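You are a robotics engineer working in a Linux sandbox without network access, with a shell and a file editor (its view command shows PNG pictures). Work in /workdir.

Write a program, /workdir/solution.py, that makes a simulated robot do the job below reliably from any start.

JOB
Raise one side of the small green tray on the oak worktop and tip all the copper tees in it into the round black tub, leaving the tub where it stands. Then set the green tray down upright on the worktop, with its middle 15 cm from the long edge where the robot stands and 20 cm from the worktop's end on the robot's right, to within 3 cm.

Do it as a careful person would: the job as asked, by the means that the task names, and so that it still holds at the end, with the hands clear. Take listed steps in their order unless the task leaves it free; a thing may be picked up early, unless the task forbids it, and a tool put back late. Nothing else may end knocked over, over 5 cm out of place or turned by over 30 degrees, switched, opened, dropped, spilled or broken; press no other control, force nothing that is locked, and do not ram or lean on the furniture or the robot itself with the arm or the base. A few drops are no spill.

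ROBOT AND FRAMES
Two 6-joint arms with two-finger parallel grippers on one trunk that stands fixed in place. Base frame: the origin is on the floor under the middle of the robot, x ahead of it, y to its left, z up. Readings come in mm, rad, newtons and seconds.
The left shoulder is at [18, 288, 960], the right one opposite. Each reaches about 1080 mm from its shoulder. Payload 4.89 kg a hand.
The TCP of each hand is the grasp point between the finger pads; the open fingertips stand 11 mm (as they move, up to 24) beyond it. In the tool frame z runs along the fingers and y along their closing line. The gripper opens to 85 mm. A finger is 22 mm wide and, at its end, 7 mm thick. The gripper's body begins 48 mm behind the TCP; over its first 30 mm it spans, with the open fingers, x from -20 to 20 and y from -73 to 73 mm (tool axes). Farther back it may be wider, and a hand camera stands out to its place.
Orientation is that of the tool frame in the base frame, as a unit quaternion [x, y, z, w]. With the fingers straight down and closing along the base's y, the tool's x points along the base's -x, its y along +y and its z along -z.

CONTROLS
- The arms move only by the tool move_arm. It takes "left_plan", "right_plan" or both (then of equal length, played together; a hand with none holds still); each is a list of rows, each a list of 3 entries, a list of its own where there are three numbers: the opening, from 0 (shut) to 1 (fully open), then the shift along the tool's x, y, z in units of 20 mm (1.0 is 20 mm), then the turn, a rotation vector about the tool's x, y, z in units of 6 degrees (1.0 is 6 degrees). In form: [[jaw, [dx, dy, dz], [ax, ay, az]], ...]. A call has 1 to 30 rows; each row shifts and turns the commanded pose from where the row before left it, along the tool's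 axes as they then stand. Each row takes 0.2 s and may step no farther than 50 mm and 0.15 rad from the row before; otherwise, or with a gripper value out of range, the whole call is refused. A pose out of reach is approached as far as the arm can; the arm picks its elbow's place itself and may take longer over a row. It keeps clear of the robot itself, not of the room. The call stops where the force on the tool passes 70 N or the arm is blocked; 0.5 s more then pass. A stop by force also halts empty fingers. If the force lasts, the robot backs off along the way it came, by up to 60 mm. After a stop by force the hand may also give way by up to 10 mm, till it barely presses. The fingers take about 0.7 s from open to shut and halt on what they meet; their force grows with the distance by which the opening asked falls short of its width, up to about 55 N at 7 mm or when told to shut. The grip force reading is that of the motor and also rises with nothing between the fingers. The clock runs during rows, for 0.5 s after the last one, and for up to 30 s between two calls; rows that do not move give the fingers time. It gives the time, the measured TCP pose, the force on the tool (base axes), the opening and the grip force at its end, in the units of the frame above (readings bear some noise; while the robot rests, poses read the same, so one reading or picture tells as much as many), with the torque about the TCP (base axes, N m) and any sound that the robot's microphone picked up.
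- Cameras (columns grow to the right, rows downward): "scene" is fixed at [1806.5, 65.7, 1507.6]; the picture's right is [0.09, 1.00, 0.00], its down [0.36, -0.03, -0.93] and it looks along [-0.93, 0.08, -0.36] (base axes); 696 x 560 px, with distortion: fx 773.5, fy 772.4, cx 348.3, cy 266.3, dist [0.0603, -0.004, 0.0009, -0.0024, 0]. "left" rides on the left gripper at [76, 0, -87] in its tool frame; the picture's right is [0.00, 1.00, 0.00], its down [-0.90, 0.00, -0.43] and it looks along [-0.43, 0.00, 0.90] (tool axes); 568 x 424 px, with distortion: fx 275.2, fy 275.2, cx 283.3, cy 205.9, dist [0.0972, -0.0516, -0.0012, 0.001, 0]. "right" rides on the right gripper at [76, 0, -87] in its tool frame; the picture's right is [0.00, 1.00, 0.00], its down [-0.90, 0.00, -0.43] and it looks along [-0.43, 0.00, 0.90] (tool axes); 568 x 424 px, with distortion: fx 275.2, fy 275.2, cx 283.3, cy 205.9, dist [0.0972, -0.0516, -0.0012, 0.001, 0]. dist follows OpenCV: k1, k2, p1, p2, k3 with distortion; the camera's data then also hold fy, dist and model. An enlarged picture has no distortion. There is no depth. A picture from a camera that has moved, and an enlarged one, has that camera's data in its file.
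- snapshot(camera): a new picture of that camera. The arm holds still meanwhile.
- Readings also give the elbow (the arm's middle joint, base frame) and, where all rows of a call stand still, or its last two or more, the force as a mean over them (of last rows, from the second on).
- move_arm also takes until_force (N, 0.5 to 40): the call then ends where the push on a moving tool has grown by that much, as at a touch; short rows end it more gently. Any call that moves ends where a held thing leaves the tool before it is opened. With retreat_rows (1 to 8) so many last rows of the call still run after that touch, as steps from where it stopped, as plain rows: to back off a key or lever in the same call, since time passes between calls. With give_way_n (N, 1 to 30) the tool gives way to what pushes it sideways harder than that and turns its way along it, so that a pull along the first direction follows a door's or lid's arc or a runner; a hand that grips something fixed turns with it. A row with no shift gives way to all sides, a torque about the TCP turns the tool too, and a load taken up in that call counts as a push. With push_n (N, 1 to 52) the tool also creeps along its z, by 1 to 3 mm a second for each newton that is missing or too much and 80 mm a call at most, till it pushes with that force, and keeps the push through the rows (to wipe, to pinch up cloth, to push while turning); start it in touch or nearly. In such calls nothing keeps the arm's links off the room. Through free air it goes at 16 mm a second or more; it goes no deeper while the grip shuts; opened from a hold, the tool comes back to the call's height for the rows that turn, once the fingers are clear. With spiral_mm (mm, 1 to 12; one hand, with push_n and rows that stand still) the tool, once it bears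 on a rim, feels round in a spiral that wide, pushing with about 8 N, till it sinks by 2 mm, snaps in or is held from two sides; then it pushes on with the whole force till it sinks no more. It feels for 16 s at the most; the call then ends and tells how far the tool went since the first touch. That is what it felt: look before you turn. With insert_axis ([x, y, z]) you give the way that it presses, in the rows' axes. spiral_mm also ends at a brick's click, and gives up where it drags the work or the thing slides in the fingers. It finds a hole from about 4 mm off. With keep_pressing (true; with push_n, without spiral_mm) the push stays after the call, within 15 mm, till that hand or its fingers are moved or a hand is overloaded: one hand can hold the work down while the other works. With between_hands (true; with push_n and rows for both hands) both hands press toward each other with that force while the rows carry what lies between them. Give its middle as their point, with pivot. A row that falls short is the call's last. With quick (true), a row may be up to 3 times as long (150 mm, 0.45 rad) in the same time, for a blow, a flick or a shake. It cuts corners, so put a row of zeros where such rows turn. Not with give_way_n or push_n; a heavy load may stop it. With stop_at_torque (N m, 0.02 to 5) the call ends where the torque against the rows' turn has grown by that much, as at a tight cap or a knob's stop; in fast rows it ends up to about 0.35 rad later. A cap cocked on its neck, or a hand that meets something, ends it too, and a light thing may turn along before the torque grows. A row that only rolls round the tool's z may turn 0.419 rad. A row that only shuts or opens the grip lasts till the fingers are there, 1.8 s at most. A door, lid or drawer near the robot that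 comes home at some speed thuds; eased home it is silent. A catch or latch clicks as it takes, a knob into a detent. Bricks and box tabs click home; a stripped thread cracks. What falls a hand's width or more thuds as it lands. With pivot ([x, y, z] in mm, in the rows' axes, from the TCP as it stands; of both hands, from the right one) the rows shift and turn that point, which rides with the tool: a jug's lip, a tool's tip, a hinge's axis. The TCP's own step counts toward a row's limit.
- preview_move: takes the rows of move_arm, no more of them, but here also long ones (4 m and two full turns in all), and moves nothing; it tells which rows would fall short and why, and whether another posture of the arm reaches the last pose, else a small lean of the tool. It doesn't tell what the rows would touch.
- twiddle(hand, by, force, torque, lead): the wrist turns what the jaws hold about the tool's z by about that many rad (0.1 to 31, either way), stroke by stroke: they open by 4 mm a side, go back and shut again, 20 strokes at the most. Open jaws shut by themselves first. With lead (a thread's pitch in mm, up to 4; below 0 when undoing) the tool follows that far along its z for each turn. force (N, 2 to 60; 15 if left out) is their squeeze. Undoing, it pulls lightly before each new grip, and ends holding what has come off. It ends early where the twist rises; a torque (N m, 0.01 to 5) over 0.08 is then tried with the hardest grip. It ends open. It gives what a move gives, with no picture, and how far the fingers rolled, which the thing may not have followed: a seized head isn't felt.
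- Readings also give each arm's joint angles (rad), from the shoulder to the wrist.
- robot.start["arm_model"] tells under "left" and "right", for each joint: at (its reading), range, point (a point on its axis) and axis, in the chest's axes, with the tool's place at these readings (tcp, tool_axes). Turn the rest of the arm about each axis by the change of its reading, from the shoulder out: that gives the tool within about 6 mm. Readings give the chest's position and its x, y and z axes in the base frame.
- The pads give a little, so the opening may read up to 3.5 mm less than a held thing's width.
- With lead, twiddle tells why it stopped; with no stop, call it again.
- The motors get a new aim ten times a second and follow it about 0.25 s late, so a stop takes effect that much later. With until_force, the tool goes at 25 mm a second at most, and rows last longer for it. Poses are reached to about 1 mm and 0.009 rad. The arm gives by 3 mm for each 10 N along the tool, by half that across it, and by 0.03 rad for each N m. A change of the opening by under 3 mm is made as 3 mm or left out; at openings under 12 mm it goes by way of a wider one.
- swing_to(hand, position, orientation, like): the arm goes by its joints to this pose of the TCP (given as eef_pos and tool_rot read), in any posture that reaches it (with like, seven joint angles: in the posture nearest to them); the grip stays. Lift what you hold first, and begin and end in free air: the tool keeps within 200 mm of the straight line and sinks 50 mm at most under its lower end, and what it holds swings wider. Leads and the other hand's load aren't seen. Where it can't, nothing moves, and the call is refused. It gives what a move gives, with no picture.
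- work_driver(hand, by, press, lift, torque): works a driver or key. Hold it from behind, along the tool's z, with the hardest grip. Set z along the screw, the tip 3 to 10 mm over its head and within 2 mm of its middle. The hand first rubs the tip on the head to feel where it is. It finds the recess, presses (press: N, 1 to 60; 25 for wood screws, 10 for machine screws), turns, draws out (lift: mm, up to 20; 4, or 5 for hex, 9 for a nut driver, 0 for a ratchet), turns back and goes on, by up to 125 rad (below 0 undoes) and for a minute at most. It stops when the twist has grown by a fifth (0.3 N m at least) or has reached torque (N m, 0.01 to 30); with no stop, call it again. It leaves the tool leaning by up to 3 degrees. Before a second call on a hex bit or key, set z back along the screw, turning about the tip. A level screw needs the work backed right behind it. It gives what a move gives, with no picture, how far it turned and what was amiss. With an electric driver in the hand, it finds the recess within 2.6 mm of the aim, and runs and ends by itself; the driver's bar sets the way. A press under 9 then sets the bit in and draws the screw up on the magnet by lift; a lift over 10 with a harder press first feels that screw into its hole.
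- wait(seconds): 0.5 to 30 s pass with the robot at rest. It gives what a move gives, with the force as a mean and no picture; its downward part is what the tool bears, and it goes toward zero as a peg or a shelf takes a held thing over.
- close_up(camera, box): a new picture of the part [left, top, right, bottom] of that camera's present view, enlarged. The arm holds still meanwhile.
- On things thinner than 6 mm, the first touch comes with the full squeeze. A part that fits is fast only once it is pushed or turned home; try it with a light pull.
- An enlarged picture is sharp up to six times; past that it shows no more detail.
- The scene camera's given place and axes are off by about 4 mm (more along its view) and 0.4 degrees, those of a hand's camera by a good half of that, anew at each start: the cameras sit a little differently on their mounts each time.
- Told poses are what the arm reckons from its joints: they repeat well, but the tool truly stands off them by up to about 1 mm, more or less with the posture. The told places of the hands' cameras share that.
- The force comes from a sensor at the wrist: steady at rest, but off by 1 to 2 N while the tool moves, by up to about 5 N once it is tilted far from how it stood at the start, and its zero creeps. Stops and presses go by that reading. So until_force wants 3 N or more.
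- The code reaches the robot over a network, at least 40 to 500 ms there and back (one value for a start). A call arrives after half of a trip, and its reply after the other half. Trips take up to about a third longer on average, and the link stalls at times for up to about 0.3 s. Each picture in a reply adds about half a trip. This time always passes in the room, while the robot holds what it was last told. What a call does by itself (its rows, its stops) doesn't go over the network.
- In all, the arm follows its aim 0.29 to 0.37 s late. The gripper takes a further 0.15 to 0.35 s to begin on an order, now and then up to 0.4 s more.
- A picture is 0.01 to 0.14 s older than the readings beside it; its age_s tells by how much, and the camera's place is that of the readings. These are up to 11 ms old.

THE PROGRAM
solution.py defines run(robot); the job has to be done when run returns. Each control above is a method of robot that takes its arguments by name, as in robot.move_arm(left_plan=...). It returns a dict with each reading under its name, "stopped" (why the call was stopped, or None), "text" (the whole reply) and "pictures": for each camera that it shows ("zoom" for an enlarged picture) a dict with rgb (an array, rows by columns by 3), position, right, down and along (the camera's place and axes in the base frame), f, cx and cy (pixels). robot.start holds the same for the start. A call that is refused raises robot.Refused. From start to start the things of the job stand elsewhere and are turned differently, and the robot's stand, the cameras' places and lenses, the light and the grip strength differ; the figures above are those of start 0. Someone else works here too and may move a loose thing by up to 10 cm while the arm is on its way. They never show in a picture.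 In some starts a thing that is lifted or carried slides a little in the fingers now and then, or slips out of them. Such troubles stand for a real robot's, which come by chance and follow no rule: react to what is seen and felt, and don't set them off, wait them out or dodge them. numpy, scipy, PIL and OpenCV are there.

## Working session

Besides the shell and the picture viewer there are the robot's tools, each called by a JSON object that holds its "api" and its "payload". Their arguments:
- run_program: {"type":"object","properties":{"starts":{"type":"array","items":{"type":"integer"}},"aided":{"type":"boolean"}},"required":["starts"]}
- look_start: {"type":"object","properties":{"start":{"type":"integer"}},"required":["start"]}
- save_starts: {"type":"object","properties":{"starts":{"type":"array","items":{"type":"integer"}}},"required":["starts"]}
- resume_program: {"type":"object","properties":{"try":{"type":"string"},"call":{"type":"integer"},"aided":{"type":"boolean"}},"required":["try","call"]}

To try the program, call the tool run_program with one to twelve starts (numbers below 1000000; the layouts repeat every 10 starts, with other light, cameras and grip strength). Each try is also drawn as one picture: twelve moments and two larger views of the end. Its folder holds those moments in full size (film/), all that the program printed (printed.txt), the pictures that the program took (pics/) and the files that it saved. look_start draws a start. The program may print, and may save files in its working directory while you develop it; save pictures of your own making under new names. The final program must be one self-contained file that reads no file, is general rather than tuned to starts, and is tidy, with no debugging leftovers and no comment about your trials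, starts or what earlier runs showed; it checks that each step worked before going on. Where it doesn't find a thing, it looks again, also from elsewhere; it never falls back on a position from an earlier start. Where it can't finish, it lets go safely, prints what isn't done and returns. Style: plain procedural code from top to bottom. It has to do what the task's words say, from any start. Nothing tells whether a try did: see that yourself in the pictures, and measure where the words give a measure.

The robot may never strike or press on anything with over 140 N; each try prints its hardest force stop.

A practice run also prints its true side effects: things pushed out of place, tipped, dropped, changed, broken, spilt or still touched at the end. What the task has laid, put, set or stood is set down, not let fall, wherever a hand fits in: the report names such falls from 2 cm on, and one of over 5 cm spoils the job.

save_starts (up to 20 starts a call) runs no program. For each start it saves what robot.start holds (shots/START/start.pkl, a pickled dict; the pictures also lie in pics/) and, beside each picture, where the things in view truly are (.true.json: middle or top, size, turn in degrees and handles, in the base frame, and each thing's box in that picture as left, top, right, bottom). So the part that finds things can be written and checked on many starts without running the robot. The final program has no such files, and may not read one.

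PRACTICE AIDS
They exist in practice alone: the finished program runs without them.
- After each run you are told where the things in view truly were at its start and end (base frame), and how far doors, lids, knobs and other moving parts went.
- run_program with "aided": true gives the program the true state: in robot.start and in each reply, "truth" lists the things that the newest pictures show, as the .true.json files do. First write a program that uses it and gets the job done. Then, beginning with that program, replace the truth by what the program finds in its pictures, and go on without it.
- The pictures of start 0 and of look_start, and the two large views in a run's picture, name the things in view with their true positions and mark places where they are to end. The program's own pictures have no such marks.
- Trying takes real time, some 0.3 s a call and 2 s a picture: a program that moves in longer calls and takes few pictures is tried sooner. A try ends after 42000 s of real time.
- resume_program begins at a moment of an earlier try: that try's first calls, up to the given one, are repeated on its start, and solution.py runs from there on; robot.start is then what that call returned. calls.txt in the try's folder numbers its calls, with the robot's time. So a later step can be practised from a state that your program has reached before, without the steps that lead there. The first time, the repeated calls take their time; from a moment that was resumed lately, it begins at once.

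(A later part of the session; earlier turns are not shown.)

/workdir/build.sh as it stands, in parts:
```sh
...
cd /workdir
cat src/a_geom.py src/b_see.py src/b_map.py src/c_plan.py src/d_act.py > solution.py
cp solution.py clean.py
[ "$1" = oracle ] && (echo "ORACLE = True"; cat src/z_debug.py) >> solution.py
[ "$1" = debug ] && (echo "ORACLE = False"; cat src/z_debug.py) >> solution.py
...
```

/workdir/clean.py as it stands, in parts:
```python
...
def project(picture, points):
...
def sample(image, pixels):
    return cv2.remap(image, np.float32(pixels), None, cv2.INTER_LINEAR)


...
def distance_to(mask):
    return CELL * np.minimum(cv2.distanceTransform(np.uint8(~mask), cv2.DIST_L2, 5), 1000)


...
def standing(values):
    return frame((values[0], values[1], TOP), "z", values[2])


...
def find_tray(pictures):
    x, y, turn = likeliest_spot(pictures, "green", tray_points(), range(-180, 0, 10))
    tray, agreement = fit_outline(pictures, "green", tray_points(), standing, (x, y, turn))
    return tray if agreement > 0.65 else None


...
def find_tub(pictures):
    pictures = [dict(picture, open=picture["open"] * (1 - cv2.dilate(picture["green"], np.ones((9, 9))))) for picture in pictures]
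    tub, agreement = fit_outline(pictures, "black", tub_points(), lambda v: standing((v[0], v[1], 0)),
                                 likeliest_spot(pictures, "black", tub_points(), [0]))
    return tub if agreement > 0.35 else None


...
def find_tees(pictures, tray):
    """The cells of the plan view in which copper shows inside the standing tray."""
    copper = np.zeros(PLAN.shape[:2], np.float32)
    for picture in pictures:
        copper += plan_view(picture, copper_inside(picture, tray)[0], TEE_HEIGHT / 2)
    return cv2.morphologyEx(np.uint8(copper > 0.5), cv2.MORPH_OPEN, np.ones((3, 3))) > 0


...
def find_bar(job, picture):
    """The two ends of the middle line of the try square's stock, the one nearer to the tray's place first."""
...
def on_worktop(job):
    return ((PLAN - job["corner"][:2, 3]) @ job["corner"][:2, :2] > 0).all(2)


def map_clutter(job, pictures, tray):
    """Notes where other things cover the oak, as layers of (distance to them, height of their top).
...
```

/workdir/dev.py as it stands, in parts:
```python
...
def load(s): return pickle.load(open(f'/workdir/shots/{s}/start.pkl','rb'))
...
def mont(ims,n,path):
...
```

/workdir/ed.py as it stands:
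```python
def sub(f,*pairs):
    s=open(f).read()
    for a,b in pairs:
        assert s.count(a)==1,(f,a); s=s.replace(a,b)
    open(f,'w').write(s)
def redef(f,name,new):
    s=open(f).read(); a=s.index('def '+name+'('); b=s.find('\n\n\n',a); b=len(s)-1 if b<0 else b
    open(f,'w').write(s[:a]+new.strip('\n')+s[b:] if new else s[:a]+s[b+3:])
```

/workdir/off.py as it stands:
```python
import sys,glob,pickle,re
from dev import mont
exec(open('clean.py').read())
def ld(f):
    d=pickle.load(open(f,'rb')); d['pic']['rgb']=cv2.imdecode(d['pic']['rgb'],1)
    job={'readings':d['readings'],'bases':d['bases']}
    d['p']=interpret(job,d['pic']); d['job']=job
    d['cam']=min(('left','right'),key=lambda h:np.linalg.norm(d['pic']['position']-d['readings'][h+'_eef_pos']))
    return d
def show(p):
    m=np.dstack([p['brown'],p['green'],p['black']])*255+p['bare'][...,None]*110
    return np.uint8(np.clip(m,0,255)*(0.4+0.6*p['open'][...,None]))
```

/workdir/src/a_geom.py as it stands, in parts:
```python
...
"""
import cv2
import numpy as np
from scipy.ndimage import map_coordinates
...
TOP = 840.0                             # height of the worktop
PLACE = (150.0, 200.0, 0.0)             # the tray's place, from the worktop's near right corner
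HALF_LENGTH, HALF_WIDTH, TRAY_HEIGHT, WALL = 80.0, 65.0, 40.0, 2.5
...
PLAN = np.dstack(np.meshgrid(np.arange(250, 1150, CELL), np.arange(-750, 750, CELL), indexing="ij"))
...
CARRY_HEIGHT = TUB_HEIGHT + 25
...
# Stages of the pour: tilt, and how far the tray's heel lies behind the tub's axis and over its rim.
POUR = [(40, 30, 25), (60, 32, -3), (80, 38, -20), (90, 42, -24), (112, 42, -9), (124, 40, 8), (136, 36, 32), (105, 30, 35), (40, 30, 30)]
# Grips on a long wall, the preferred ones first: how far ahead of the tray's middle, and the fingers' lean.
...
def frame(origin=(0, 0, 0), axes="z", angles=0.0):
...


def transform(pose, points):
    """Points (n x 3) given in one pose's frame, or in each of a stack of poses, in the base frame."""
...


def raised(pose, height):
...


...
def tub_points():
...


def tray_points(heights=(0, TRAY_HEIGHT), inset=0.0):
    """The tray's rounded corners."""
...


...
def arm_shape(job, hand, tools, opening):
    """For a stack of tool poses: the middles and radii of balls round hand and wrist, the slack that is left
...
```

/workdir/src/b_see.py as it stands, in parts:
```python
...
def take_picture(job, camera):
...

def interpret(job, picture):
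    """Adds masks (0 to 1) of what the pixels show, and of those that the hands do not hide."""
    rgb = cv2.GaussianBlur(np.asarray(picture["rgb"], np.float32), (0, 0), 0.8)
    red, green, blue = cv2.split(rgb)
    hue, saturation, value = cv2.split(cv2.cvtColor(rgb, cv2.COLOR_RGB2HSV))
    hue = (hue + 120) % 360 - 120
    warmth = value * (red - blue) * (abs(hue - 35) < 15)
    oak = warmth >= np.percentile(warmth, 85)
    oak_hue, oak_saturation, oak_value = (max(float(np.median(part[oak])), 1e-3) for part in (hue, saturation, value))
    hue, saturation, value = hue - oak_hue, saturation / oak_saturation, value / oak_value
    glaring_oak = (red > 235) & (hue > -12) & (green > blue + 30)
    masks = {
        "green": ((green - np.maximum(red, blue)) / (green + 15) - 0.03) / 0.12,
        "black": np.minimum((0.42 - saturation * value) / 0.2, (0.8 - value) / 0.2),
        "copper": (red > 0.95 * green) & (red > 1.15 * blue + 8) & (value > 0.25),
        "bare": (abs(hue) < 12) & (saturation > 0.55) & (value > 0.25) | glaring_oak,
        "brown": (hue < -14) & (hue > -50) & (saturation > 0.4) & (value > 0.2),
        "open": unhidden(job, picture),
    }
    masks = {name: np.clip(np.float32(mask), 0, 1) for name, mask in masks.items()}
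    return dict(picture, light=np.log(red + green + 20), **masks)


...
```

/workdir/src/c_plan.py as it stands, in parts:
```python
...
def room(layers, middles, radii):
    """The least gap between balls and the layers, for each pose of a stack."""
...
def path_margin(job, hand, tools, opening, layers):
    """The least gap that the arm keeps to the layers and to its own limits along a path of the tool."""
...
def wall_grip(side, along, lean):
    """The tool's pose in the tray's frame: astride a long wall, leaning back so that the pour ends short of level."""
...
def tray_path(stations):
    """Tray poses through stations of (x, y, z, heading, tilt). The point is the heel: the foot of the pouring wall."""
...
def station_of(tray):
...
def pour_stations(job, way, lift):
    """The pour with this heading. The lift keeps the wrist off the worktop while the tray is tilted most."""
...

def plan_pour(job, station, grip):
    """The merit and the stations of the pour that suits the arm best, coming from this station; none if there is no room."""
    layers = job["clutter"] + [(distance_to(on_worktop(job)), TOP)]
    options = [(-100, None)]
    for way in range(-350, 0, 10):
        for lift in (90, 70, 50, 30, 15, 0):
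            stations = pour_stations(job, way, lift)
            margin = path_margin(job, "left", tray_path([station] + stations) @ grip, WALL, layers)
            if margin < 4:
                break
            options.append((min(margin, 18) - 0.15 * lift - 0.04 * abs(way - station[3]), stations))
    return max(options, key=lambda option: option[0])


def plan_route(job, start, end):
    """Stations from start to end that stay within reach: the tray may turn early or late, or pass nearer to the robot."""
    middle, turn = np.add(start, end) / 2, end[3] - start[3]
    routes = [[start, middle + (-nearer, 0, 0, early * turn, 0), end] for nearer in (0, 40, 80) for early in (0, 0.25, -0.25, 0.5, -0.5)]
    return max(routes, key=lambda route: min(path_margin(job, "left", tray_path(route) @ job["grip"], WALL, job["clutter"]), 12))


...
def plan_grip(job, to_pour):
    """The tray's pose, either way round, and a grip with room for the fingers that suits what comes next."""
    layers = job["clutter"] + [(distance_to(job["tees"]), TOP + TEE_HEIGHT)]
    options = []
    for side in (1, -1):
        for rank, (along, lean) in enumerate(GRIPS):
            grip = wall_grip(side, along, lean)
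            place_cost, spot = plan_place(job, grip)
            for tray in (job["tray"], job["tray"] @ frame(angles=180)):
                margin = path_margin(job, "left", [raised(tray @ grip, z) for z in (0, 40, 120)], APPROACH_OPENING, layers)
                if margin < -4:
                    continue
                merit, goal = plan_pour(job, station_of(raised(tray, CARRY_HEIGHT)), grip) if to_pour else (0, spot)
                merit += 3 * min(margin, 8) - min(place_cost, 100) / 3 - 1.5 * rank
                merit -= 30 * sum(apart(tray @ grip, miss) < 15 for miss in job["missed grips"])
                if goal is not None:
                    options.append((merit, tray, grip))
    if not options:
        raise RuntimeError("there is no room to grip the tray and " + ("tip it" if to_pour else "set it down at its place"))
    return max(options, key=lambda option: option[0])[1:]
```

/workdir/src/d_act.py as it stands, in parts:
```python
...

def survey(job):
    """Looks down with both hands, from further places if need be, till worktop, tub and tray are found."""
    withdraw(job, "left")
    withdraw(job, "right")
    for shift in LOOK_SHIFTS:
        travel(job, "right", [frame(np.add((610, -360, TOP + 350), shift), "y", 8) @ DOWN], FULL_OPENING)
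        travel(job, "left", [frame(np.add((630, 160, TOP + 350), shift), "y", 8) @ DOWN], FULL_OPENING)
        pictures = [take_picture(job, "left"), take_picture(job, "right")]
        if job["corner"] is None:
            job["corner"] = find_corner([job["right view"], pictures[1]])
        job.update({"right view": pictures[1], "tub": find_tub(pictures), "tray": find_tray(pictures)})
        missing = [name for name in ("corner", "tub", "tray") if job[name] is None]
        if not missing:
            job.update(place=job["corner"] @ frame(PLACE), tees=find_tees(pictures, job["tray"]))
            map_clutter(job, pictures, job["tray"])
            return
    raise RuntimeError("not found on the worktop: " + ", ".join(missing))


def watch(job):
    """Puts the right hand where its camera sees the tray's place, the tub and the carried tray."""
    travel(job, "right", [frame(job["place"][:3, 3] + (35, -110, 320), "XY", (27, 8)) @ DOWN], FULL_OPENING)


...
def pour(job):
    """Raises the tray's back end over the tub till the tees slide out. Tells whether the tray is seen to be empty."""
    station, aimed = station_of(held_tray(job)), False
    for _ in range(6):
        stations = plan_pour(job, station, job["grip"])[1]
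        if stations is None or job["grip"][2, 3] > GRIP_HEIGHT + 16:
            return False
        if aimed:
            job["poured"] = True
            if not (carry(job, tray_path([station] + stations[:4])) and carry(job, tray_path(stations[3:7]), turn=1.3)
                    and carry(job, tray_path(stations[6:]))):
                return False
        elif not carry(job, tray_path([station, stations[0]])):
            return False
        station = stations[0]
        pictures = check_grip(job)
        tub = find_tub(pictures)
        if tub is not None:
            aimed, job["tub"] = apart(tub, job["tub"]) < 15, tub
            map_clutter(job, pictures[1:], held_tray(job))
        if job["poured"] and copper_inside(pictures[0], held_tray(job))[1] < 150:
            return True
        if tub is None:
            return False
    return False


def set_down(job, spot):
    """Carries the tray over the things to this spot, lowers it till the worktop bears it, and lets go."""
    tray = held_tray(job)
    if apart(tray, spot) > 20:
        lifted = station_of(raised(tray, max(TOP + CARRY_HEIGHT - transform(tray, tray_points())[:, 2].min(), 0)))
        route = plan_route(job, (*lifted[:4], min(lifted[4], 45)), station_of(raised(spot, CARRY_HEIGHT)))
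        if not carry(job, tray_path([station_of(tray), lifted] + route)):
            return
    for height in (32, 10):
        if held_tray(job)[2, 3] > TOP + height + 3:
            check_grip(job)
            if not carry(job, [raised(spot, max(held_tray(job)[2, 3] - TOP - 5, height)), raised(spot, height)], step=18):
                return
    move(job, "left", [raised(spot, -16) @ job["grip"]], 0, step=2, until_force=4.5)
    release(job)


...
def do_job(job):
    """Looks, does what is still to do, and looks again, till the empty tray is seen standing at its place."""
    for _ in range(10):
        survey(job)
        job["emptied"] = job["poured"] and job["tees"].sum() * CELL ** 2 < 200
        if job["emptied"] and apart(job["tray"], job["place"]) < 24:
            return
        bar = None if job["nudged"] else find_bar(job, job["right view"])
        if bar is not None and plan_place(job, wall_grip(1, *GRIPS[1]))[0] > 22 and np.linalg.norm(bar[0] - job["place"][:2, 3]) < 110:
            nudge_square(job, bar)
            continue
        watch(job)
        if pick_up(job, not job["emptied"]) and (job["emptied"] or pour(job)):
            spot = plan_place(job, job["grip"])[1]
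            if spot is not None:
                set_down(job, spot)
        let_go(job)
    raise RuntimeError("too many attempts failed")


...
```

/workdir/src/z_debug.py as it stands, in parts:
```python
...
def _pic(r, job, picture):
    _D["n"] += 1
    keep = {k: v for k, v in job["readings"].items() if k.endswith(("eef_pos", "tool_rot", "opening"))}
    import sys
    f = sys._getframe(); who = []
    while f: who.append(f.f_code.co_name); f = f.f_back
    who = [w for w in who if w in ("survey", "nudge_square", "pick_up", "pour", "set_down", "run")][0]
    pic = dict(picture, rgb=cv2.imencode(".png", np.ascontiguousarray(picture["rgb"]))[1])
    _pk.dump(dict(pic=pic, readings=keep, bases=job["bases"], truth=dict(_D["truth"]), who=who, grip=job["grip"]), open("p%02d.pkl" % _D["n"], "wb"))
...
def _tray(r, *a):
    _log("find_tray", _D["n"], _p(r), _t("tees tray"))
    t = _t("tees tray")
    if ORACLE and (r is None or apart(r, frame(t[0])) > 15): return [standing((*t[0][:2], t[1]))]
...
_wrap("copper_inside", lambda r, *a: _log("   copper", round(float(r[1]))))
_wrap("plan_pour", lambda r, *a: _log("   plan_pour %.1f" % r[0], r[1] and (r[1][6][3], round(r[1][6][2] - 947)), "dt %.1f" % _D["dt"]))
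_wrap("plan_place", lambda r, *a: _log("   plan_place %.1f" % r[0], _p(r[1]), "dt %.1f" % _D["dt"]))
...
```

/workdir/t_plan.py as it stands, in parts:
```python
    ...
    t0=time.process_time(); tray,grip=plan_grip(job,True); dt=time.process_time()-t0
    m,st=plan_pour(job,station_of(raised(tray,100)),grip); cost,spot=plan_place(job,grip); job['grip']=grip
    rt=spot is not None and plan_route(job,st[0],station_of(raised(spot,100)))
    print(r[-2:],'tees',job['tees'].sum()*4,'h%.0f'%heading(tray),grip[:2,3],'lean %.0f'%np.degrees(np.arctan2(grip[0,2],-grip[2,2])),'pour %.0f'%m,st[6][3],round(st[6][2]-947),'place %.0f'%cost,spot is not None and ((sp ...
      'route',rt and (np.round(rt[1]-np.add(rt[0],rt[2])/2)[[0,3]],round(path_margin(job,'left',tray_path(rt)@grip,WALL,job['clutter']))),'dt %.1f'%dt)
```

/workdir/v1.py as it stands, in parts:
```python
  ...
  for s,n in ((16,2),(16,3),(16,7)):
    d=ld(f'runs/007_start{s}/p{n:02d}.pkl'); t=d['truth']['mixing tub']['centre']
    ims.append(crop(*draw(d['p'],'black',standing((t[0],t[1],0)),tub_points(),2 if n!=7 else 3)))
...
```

```bash
cd /workdir && cat > v2.py <<'E'
exec(open("off.py").read())
ims=[]
for r in ('runs/007_start30','runs/007_start18','runs/007_start23'):
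    fs=sorted(glob.glob(r+'/p*.pkl')); raw=[pickle.load(open(f,'rb')) for f in fs]
    i=[i for i,d in enumerate(raw) if d['who']=='pick_up'][0]
    l,d=ld(fs[i-2]),ld(fs[i-1]); P=[l['p'],d['p']]; T=d['truth']; c=np.array(T['oak worktop']['top'])-(300,600,0)
    job=dict(d['job'],corner=standing((*c[:2],0)),tub=find_tub(P),tray=find_tray(P),covered=np.zeros(PLAN.shape[:2],bool)); job['missed grips']=[]
    job.update(place=job['corner']@frame(PLACE),tees=find_tees(P,job['tray'])); map_clutter(job,P,job['tray'])
    im=np.dstack([job['covered']*90+(job['clutter'][k][0]<1)*160 for k in (1,2,3)]).astype(np.uint8); im[job['tees']]=(255,128,0)
    for pose,pts in ((job['place']@frame(angles=90),tray_points()),(job['tub'],tub_points()),(job['tray'],tray_points())):
        cv2.polylines(im,[cv2.convexHull(np.int32((transform(pose,pts)[:,:2]-PLAN[0,0])[:,::-1]/2))],True,(0,255,0))
    ims.append(im)
    if r[-2:]=='18': continue
    layers = job["clutter"] + [(distance_to(on_worktop(job)), TOP)]
    for side in (1,-1):
        grip=wall_grip(side,-5,47); print(r,'side',side,job['tub'][:2,3].round())
        for way in range(-250,-130,20):
            st=pour_stations(job,way,50); m,rad,sl,roll=arm_shape(job,'left',np.array([tray_path([s])[0] for s in st])@grip,WALL)
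            print('  ',way,'slack',sl.round().astype(int),'room',room(layers,m,rad).round().astype(int))
mont(ims,2,'/tmp/v.png')
E
python3 v2.py
```

```text
runs/007_start30 side 1 [698. -29.]
   -250 slack [ 22 131 123 110  69  46  33  81  20] room [78 61 44 37 50 54 28 88 83]
   -230 slack [ -9 114 135 131 119 113 109 123 -11] room [78 61 44 37 50 54 31 88 83]
   -210 slack [-30  93 140 140 140 140 140 140 -32] room [78 61 44 37 50 54 36 88 83]
   -190 slack [-39  72 136 132 122 116 113 125 -41] room [78 61 44 37 50 54 33 88 83]
   -170 slack [-36  54 125 114  80  63  53  90 -38] room [78 61 44 37 50 28  6 88 83]
   -150 slack [-21  39  89  95  39   6 -15  57 -23] room [ 78  61  44  37  50  18 -16  88  83]
runs/007_start30 side -1 [698. -29.]
   -250 slack [-38  62 119 104  57  31  15  71 -40] room [78 61 44 37 50 54 28 88 83]
   -230 slack [-35  82 131 124 102  90  84 108 -37] room [78 61 44 37 50 54 28 88 83]
   -210 slack [-20 104 139 138 135 134 133 136 -22] room [78 61 44 37 50 54 29 88 83]
   -190 slack [  6 124 139 138 134 132 131 135   4] room [78 61 44 37 50 54 35 88 83]
   -170 slack [ 40 139 129 121  95  82  74 103  38] room [78 61 44 37 50 54 35 88 83]
   -150 slack [ 80 137 116  99  45  13  -7  62  78] room [78 61 44 37 50 54 20 88 83]
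runs/007_start23 side 1 [648. -70.]
   -250 slack [ 28 138 126 115  81  62  50  91  26] room [78 61 44 37 50 54 29 88 83]
   -230 slack [ -1 123 137 135 127 123 121 129  -3] room [78 61 44 37 50 54 43 88 83]
   -210 slack [-19 102 140 140 139 139 138 139 -21] room [78 61 44 37 50 54 53 88 83]
   -190 slack [-26  81 133 128 113 105 101 117 -28] room [78 61 44 37 50 54 47 88 83]
   -170 slack [-20  64 122 109  69  48  37  81 -22] room [78 61 44 37 48 21 -3 88 83]
   -150 slack [ -2  51  94  92  32  -5 -32  52  -4] room [ 78  61  44  37  50  28 -16  88  83]
runs/007_start23 side -1 [648. -70.]
   -250 slack [-25  80 122 108  66  43  29  78 -27] room [78 61 44 37 50 54 27 88 83]
   -230 slack [-19 101 133 128 111 102  96 115 -21] room [78 61 44 37 50 54 28 88 83]
   -210 slack [ -1 122 140 139 139 138 138 139  -3] room [78 61 44 37 50 54 39 88 83]
   -190 slack [ 27 140 137 135 128 124 122 130  25] room [78 61 44 37 50 54 52 88 83]
   -170 slack [ 63 138 126 116  83  66  56  93  61] room [78 61 44 37 50 54 52 88 83]
   -150 slack [103 136 114  94  35  -1 -26  55 101] room [78 61 44 37 50 54 11 88 83]
```

View /tmp/v.png

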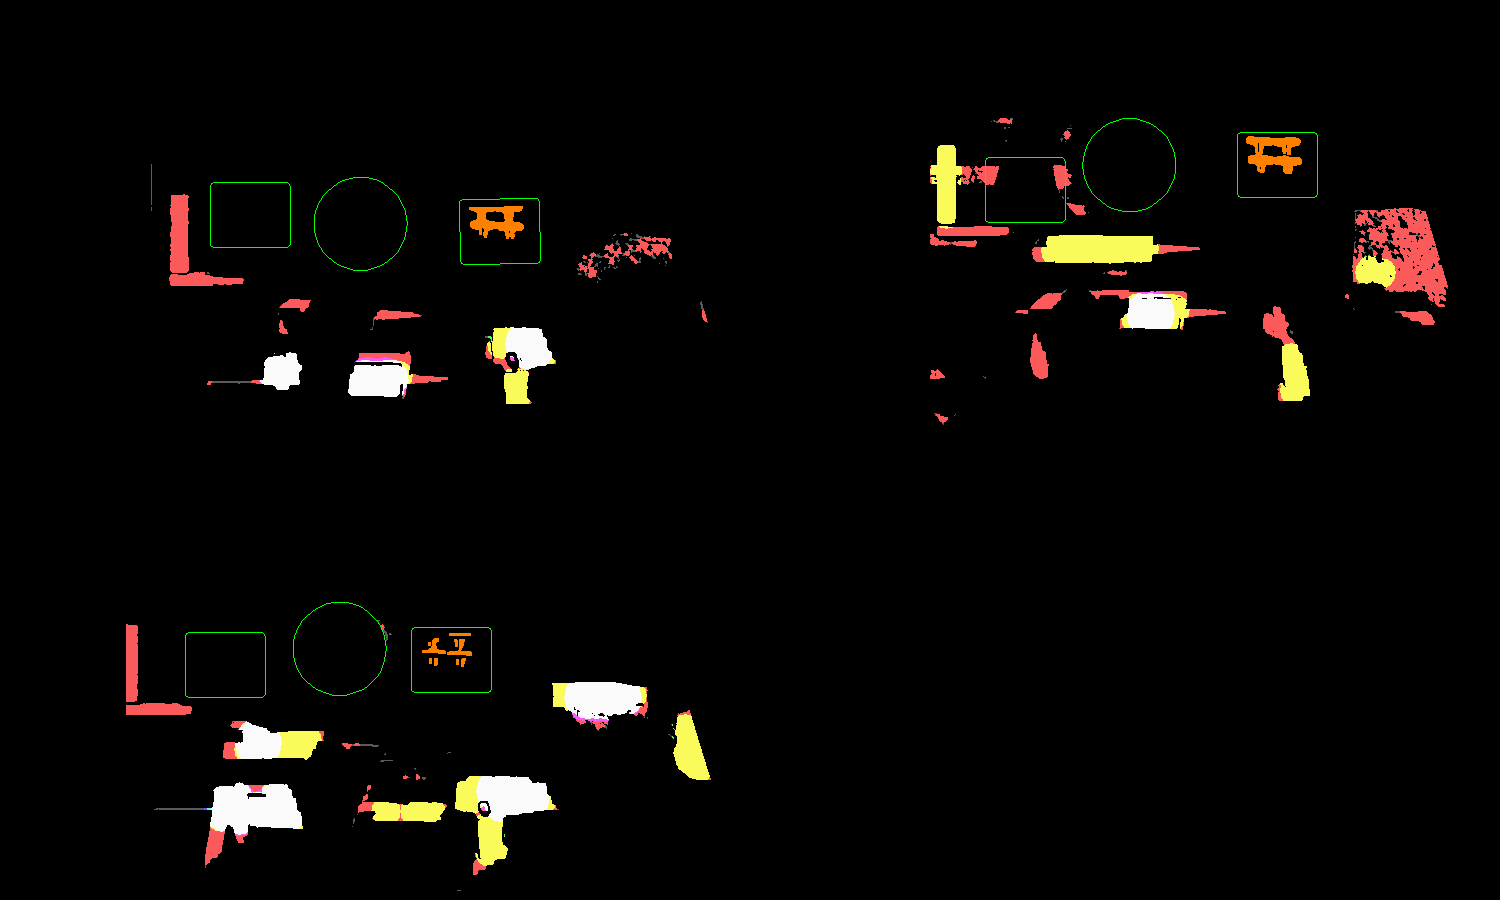

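```bash
cd /workdir && cat > v2.py <<'E'
exec(open("off.py").read())
import matplotlib; matplotlib.use('Agg'); import matplotlib.pyplot as plt
cases=[(18,3),(34,3),(30,3),(16,2),(23,2),(31,3),(35,3),(32,2)]
fig,ax=plt.subplots(2,8,figsize=(20,6))
for k,(s,n) in enumerate(cases):
    d=ld(f'runs/007_start{s}/p{n:02d}.pkl'); T=dict(d['truth']); T.update(ld(f'runs/007_start{s}/p03.pkl')['truth']); p=d['p']
    rgb=cv2.GaussianBlur(np.float32(p['rgb']),(0,0),.8); c=np.array(T['oak worktop']['top'])-(300,600,0); pl=c+(150,200,0)
    if n==3: X,Y=np.meshgrid(np.arange(-140,20,3),np.arange(-90,100,3)); O=np.dstack([X,Y,0*X])+pl
    else: t=T['tees tray']['centre']; X,Y=np.meshgrid(np.arange(-90,130,3),np.arange(-112,-100,2)); O=np.dstack([X+t[0],Y+t[1],0*X+840])
    o=sample(rgb,project(p,O)).reshape(-1,3)
    t=T['fresh sealant cartridge']['centre']; X,Y=np.meshgrid(np.arange(-18,18,2),np.arange(-120,60,3)); W=np.dstack([X+t[0],Y+t[1],0*X+875.]); w=sample(rgb,project(p,W)).reshape(-1,3)[sample(p['open'],project(p,W)).ravel()>.9]
    for a,j in ((0,0),(1,2)):
        ax[a,k].plot(o[:,1],o[:,j],'.',ms=2,c='orange'); ax[a,k].plot(w[:,1],w[:,j],'.',ms=2,c='b'); ax[a,k].set_xlim(60,260); ax[a,k].set_ylim(40,260); ax[a,k].plot([0,255],[0,255],'k',lw=.5); ax[a,k].set_title(f'{s}/{n} '+'RGB'[j]+' vs G')
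plt.tight_layout(); plt.savefig('/tmp/v.png',dpi=85)
E
python3 v2.py
```

```text
Traceback (most recent call last):
  File "/workdir/v2.py", line 2, in <module>
    import matplotlib; matplotlib.use('Agg'); import matplotlib.pyplot as plt
    ^^^^^^^^^^^^^^^^^
ModuleNotFoundError: No module named 'matplotlib'
```

View /tmp/v.png

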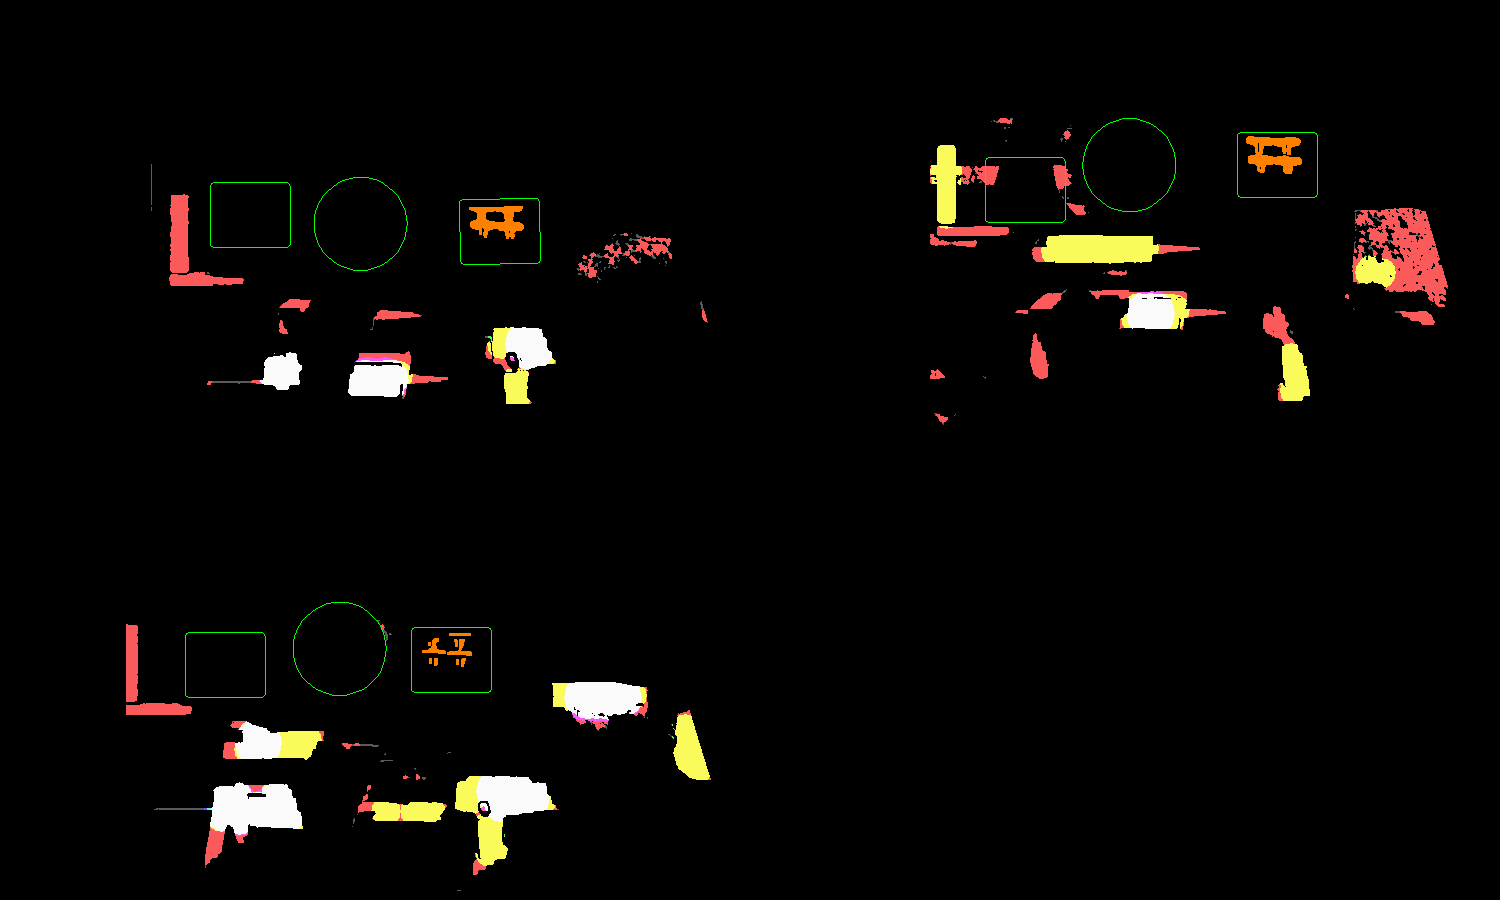

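```bash
cd /workdir && python3 - <<'E'
s=open('v2.py').read()
s=s.replace("import matplotlib; matplotlib.use('Agg'); import matplotlib.pyplot as plt\n","").replace("fig,ax=plt.subplots(2,8,figsize=(20,6))","ims=[]")
s=s[:s.index("    for a,j in")]+'''    im=np.full((400,400,3),255,np.uint8); cv2.line(im,(0,399),(399,0),(0,0,0))
    for q,cs in ((o,((255,120,0),(0,170,0))),(w,((255,0,255),(0,0,255)))):
        for j,c_ in zip((0,2),cs):
            for g,v in zip(q[:,1],q[:,j]): cv2.circle(im,(int((g-58)*2),399-int((v-58)*2)),1,c_,-1)
    cv2.putText(im,f'{s}/{n}',(5,20),0,.6,(0,0,0)); cv2.rectangle(im,(0,0),(399,399),(0,0,0)); ims.append(im)
mont(ims,4,'/tmp/v.png')
'''
open('v2.py','w').write(s)
E
python3 v2.py
```

```text
Traceback (most recent call last):
  File "/workdir/v2.py", line 10, in <module>
    t=T['fresh sealant cartridge']['centre']; X,Y=np.meshgrid(np.arange(-18,18,2),np.arange(-120,60,3)); W=np.dstack([X+t[0],Y+t[1],0*X+875.]); w=sample(rgb,project(p,W)).reshape(-1,3)[sample(p['open'],project(p,W)).ravel()>.9]
      ~^^^^^^^^^^^^^^^^^^^^^^^^^^^
KeyError: 'fresh sealant cartridge'
```

View /tmp/v.png

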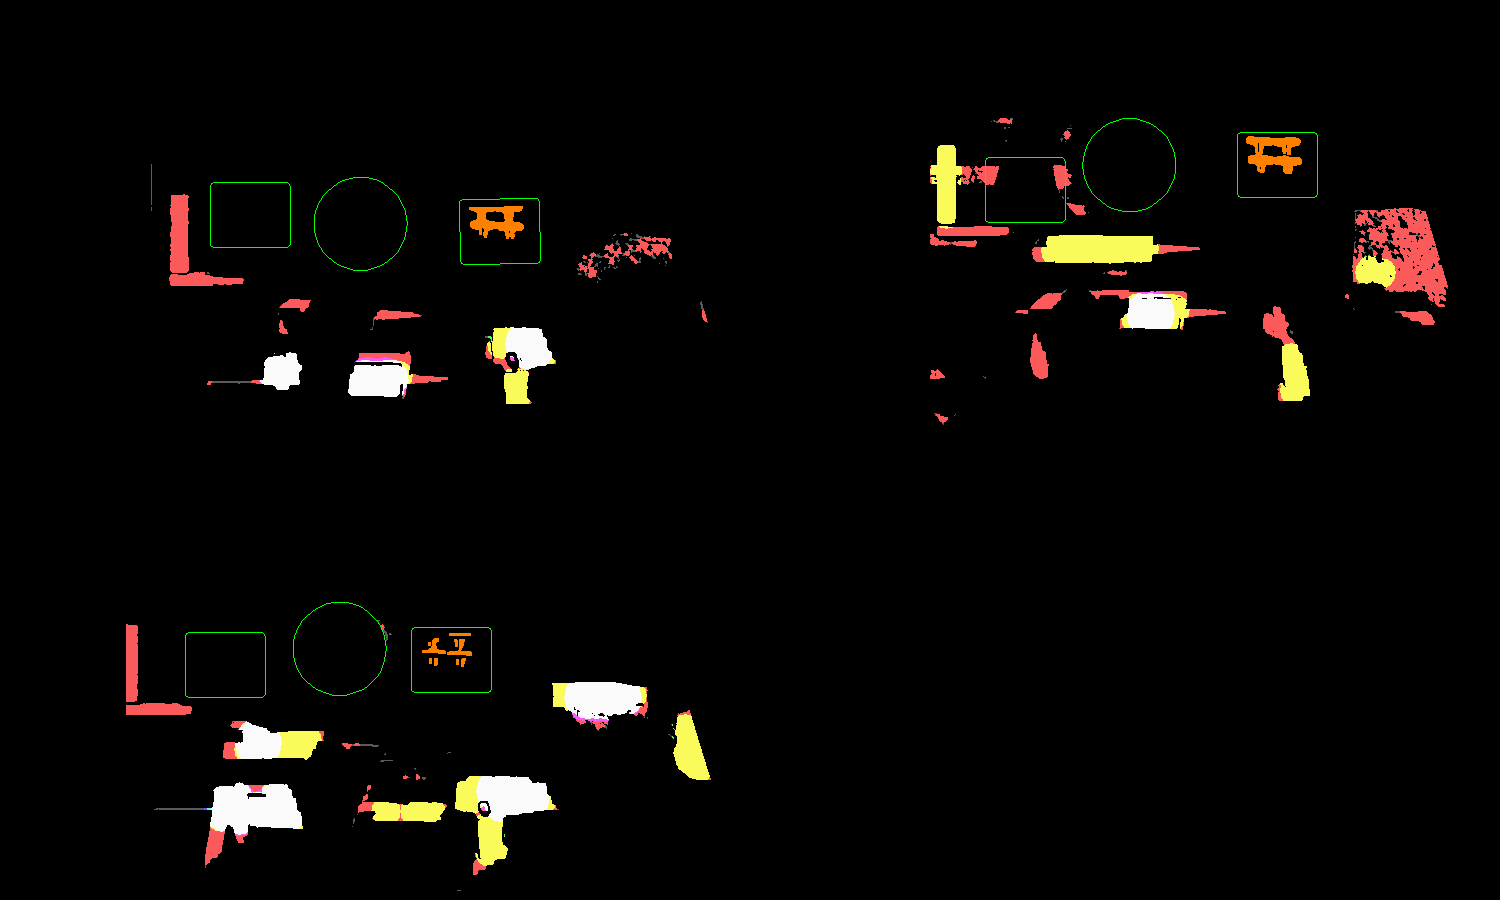

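```bash
cd /workdir && sed -i "s/T=dict(d\['truth'\]);/T=dict(pickle.load(open(sorted(glob.glob(f'runs\/007_start{s}\/p*.pkl'))[-1],'rb'))['truth']); T.update(d['truth']);/" v2.py && rm /tmp/v.png && python3 v2.py && echo ok
```

```text
ok
```

View /tmp/v.png

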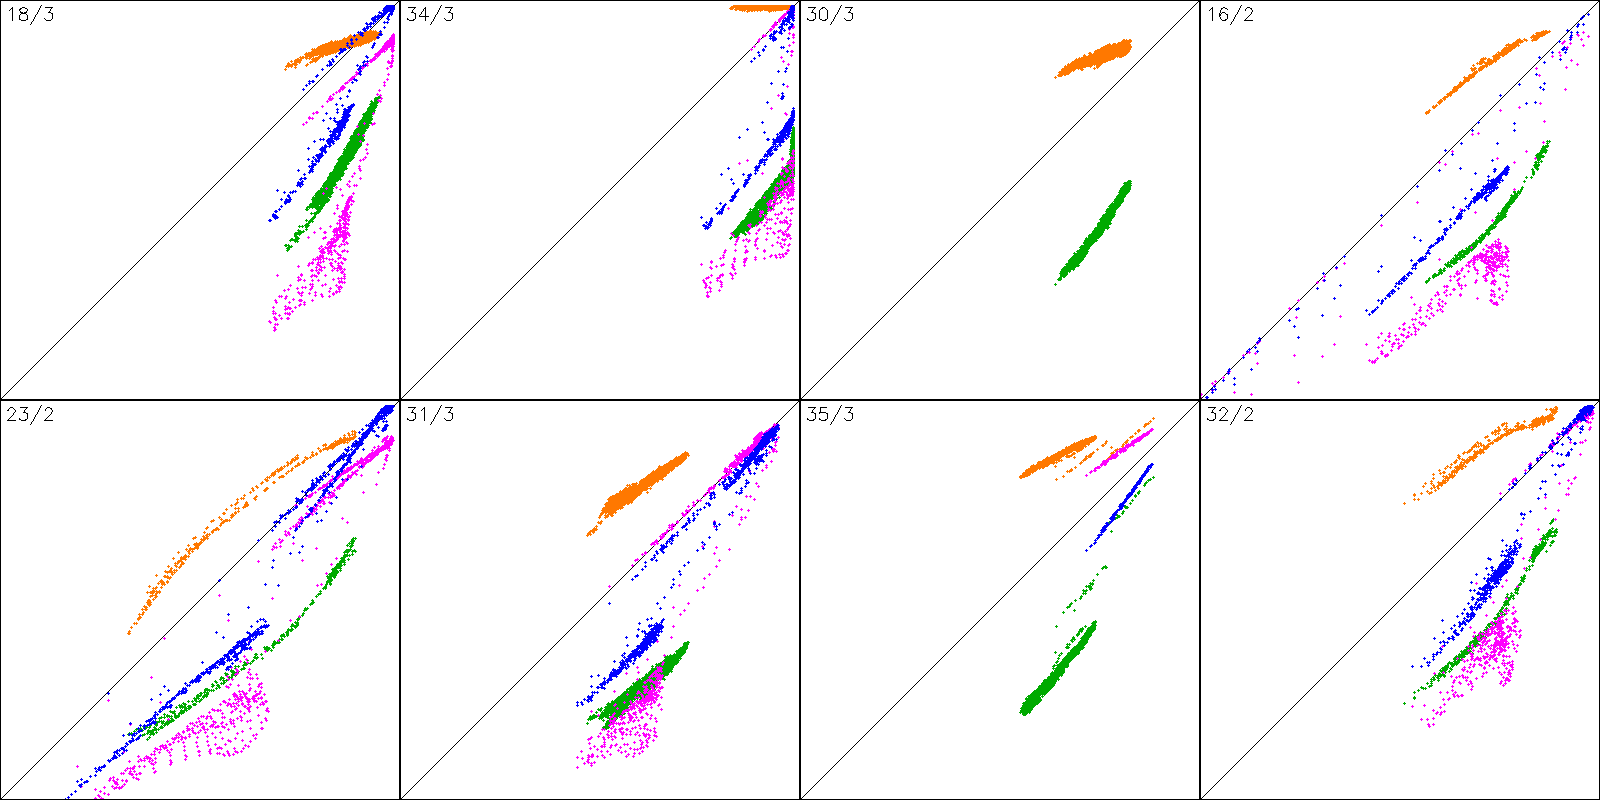

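```bash
cd /workdir && cat > /tmp/e5.py <<'E'
import sys; sys.path.insert(0,'/workdir')
from ed import *
sub('src/b_see.py',('(red > 235) & (hue > -12) & (green > blue + 30)','(green > 200) & (red > green - 15) & (green > blue + 28)'))
sub('src/a_geom.py',('[(40, 30, 25), (60, 32, -3),','[(50, 18, 28), (64, 32, -3),'),('(105, 30, 35), (40, 30, 30)]','(105, 30, 35), (50, 18, 28)]'))
sub('src/c_plan.py',('middle + (-nearer, 0, 0, early * turn, 0), end]','(*middle[:4] + (-nearer, 0, 0, early * turn), start[4]), end]'))
sub('src/d_act.py',('min(lifted[4], 45)','min(lifted[4], 50)'),
('''            map_clutter(job, pictures, job["tray"])
            return
''','''            map_clutter(job, pictures, job["tray"])
            return pictures
'''),('till worktop, tub and tray are found."""','till worktop, tub and tray are found. Gives the pictures."""'),
('''        survey(job)
        job["emptied"]''','''        pictures = survey(job)
        job["emptied"]'''),
('find_bar(job, job["right view"])','find_bar(job, pictures[1])'),
('''        watch(job)
''','''        watch(job)
        map_clutter(job, pictures + [take_picture(job, "right")], job["tray"])
'''))
sub('src/z_debug.py',('"set_down", "run")','"set_down", "do_job", "run")'))
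E
python3 /tmp/e5.py && ./build.sh debug; python3 t_plan.py runs/007_start3* & python3 t_plan.py runs/007_start[12]* runs/006_start*; wait
```

```text
30 tees 4156 h-270 [  0.   -63.75] lean 40 pour 6 -250 70 place 0 (array([0., 0.]), -90) route (array([ 0., 40.]), 39) dt 1.9
31 tees 4804 h-270 [ -5.   -63.75] lean 47 pour 16 -210 0 place 3 (array([0., 0.]), -100) route (array([0., 0.]), 81) dt 2.7
32 tees 4224 h-90 [-5.   63.75] lean 47 pour 14 -190 0 place 0 (array([0., 0.]), -90) route (array([ 0., 50.]), 18) dt 2.7
34 tees 5068 h-270 [ -5.   -63.75] lean 47 pour 15 -200 0 place 10 (array([ 0., -3.]), -90) route (array([0., 0.]), 48) dt 2.6
35 tees 4584 h-270 [  0.   -63.75] lean 40 pour 15 -200 0 place 4 (array([0., 3.]), -90) route (array([0., 0.]), 33) dt 2.7
16 tees 4300 h-270 [ -5.   -63.75] lean 47 pour 16 -210 0 place 2 (array([0., 0.]), -100) route (array([0., 0.]), 77) dt 2.8
18 tees 4916 h-270 [ -5.   -63.75] lean 47 pour 16 -210 0 place 22 (array([-12.,  -3.]), -80) route (array([0., 0.]), 29) dt 2.7
23 tees 2064 h-270 [  0.   -63.75] lean 40 pour 7 -180 50 place 0 (array([0., 0.]), -90) route (array([0., 0.]), 20) dt 2.3
10 tees 4520 h-270 [  0.   -63.75] lean 40 pour 6 -250 70 place 0 (array([0., 0.]), -90) route (array([ 0., 40.]), 40) dt 2.0
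t4 tees 4332 h-270 [ -5.   -63.75] lean 47 pour 15 -200 0 place 5 (array([0., 0.]), -90) route (array([0., 0.]), 49) dt 2.7
t7 tees 4168 h-90 [-5.   63.75] lean 47 pour 14 -200 0 place 1 (array([0., 0.]), -85) route (array([-40.,  58.]), 29) dt 2.5
```

```bash
cd /workdir && cat > /tmp/e6.py <<'E'
import sys; sys.path.insert(0,'/workdir')
from ed import *
redef('src/c_plan.py','plan_route','')
redef('src/c_plan.py','plan_pour','''
def plan_route(job, start, end, grip):
    """The margin and the stations of a way within reach: the tray may turn early or late, stay tilted, or pass nearer to the robot."""
    middle, turn = np.add(start, end) / 2, end[3] - start[3]
    best = (-np.inf, None)
    for nearer, tilt, early in product((0, 40, 80), (middle[4], max(start[4], end[4])), (0, 0.25, -0.25, 0.5, -0.5)):
        route = [start, (*middle[:4] + (-nearer, 0, 0, early * turn), tilt), end]
        margin = path_margin(job, "left", tray_path(route) @ grip, WALL, job["clutter"])
        best = max(best, (margin, route), key=lambda option: option[0])
        if margin > 12:
            break
    return best


def plan_pour(job, station, grip):
    """The pour that suits the arm best: its merit, the route to it from this station, and its stations, or None if there is no room."""
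    layers = job["clutter"] + [(distance_to(on_worktop(job)), TOP)]
    options = []
    for way in range(-350, 0, 10):
        for lift in (90, 70, 50, 30, 15, 0):
            stations = pour_stations(job, way, lift)
            margin = path_margin(job, "left", tray_path(stations) @ grip, WALL, layers)
            if margin < 4:
                break
            options.append((min(margin, 18) - 0.15 * lift - 0.04 * abs(way - station[3]), stations))
    for merit, stations in sorted(options, key=lambda option: -option[0])[:12]:
        margin, route = plan_route(job, station, stations[0], grip)
        if margin > 4:
            return merit, route, stations
    return -np.inf, None, None
''')
sub('src/a_geom.py',('import cv2\n','from itertools import product\n\nimport cv2\n'))
sub('src/c_plan.py',('grip) if to_pour else (0, spot)','grip)[:2] if to_pour else (0, spot)'))
sub('src/d_act.py',('stations = plan_pour(job, station, job["grip"])[1]','_, route, stations = plan_pour(job, station, job["grip"])'),
('tray_path([station] + stations[:4])','tray_path(route + stations[1:4])'),('tray_path([station, stations[0]])','tray_path(route)'),
('''route = plan_route(job, (*lifted[:4], min(lifted[4], 50)), station_of(raised(spot, CARRY_HEIGHT)))''','''route = plan_route(job, (*lifted[:4], min(lifted[4], 50)), station_of(raised(spot, CARRY_HEIGHT)), job["grip"])[1]'''))
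sub('src/z_debug.py',('r[1] and (r[1][6][3], round(r[1][6][2] - 947))','r[2] and (r[2][6][3], round(r[2][6][2] - 947))'))
sub('t_plan.py',('m,st=plan_pour','m,r0,st=plan_pour'),('station_of(raised(spot,100)))','station_of(raised(spot,100)),grip)[1]'),("'pour %.0f'%m,","'pour %.0f'%m,np.round(r0[1]-np.add(r0[0],r0[2])/2)[[0,3,4]],"))
E
python3 /tmp/e6.py && ./build.sh debug; python3 t_plan.py runs/007_start3* & python3 t_plan.py runs/007_start[12]* runs/006_start7; wait
```

```text
16 tees 4300 h-270 [ -5.   -63.75] lean 47 pour 16 [0. 0. 0.] -210 0 place 2 (array([0., 0.]), -100) route (array([0., 0.]), 52) dt 2.3
18 tees 4916 h-270 [ -5.   -63.75] lean 47 pour 16 [0. 0. 0.] -210 0 place 22 (array([-12.,  -3.]), -80) route (array([0., 0.]), 29) dt 2.3
23 tees 2064 h-270 [ -5.   -63.75] lean 47 pour 14 [ 0.  0. 25.] -180 0 place 4 (array([0., 0.]), -90) route (array([0., 0.]), 29) dt 2.4
t7 tees 4168 h-90 [-5.   63.75] lean 47 pour 14 [0. 0. 0.] -200 0 place 1 (array([0., 0.]), -85) route (array([-40.,  58.]), 24) dt 2.4
30 tees 4156 h-270 [ -5.   -63.75] lean 47 pour 10 [ 0.  0. 25.] -180 30 place 0 (array([0., 0.]), -90) route (array([0., 0.]), 27) dt 2.2
31 tees 4804 h-270 [ -5.   -63.75] lean 47 pour 16 [0. 0. 0.] -210 0 place 3 (array([0., 0.]), -100) route (array([0., 0.]), 64) dt 2.2
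32 tees 4224 h-90 [-5.   63.75] lean 47 pour 14 [0. 0. 0.] -190 0 place 0 (array([0., 0.]), -90) route (array([ 0., 25.]), 17) dt 2.3
34 tees 5068 h-270 [ -5.   -63.75] lean 47 pour 15 [0. 0. 0.] -200 0 place 10 (array([ 0., -3.]), -90) route (array([0., 0.]), 48) dt 2.4
35 tees 4584 h-270 [  0.   -63.75] lean 40 pour 15 [0. 0. 0.] -200 0 place 4 (array([0., 3.]), -90) route (array([0., 0.]), 39) dt 2.7
```

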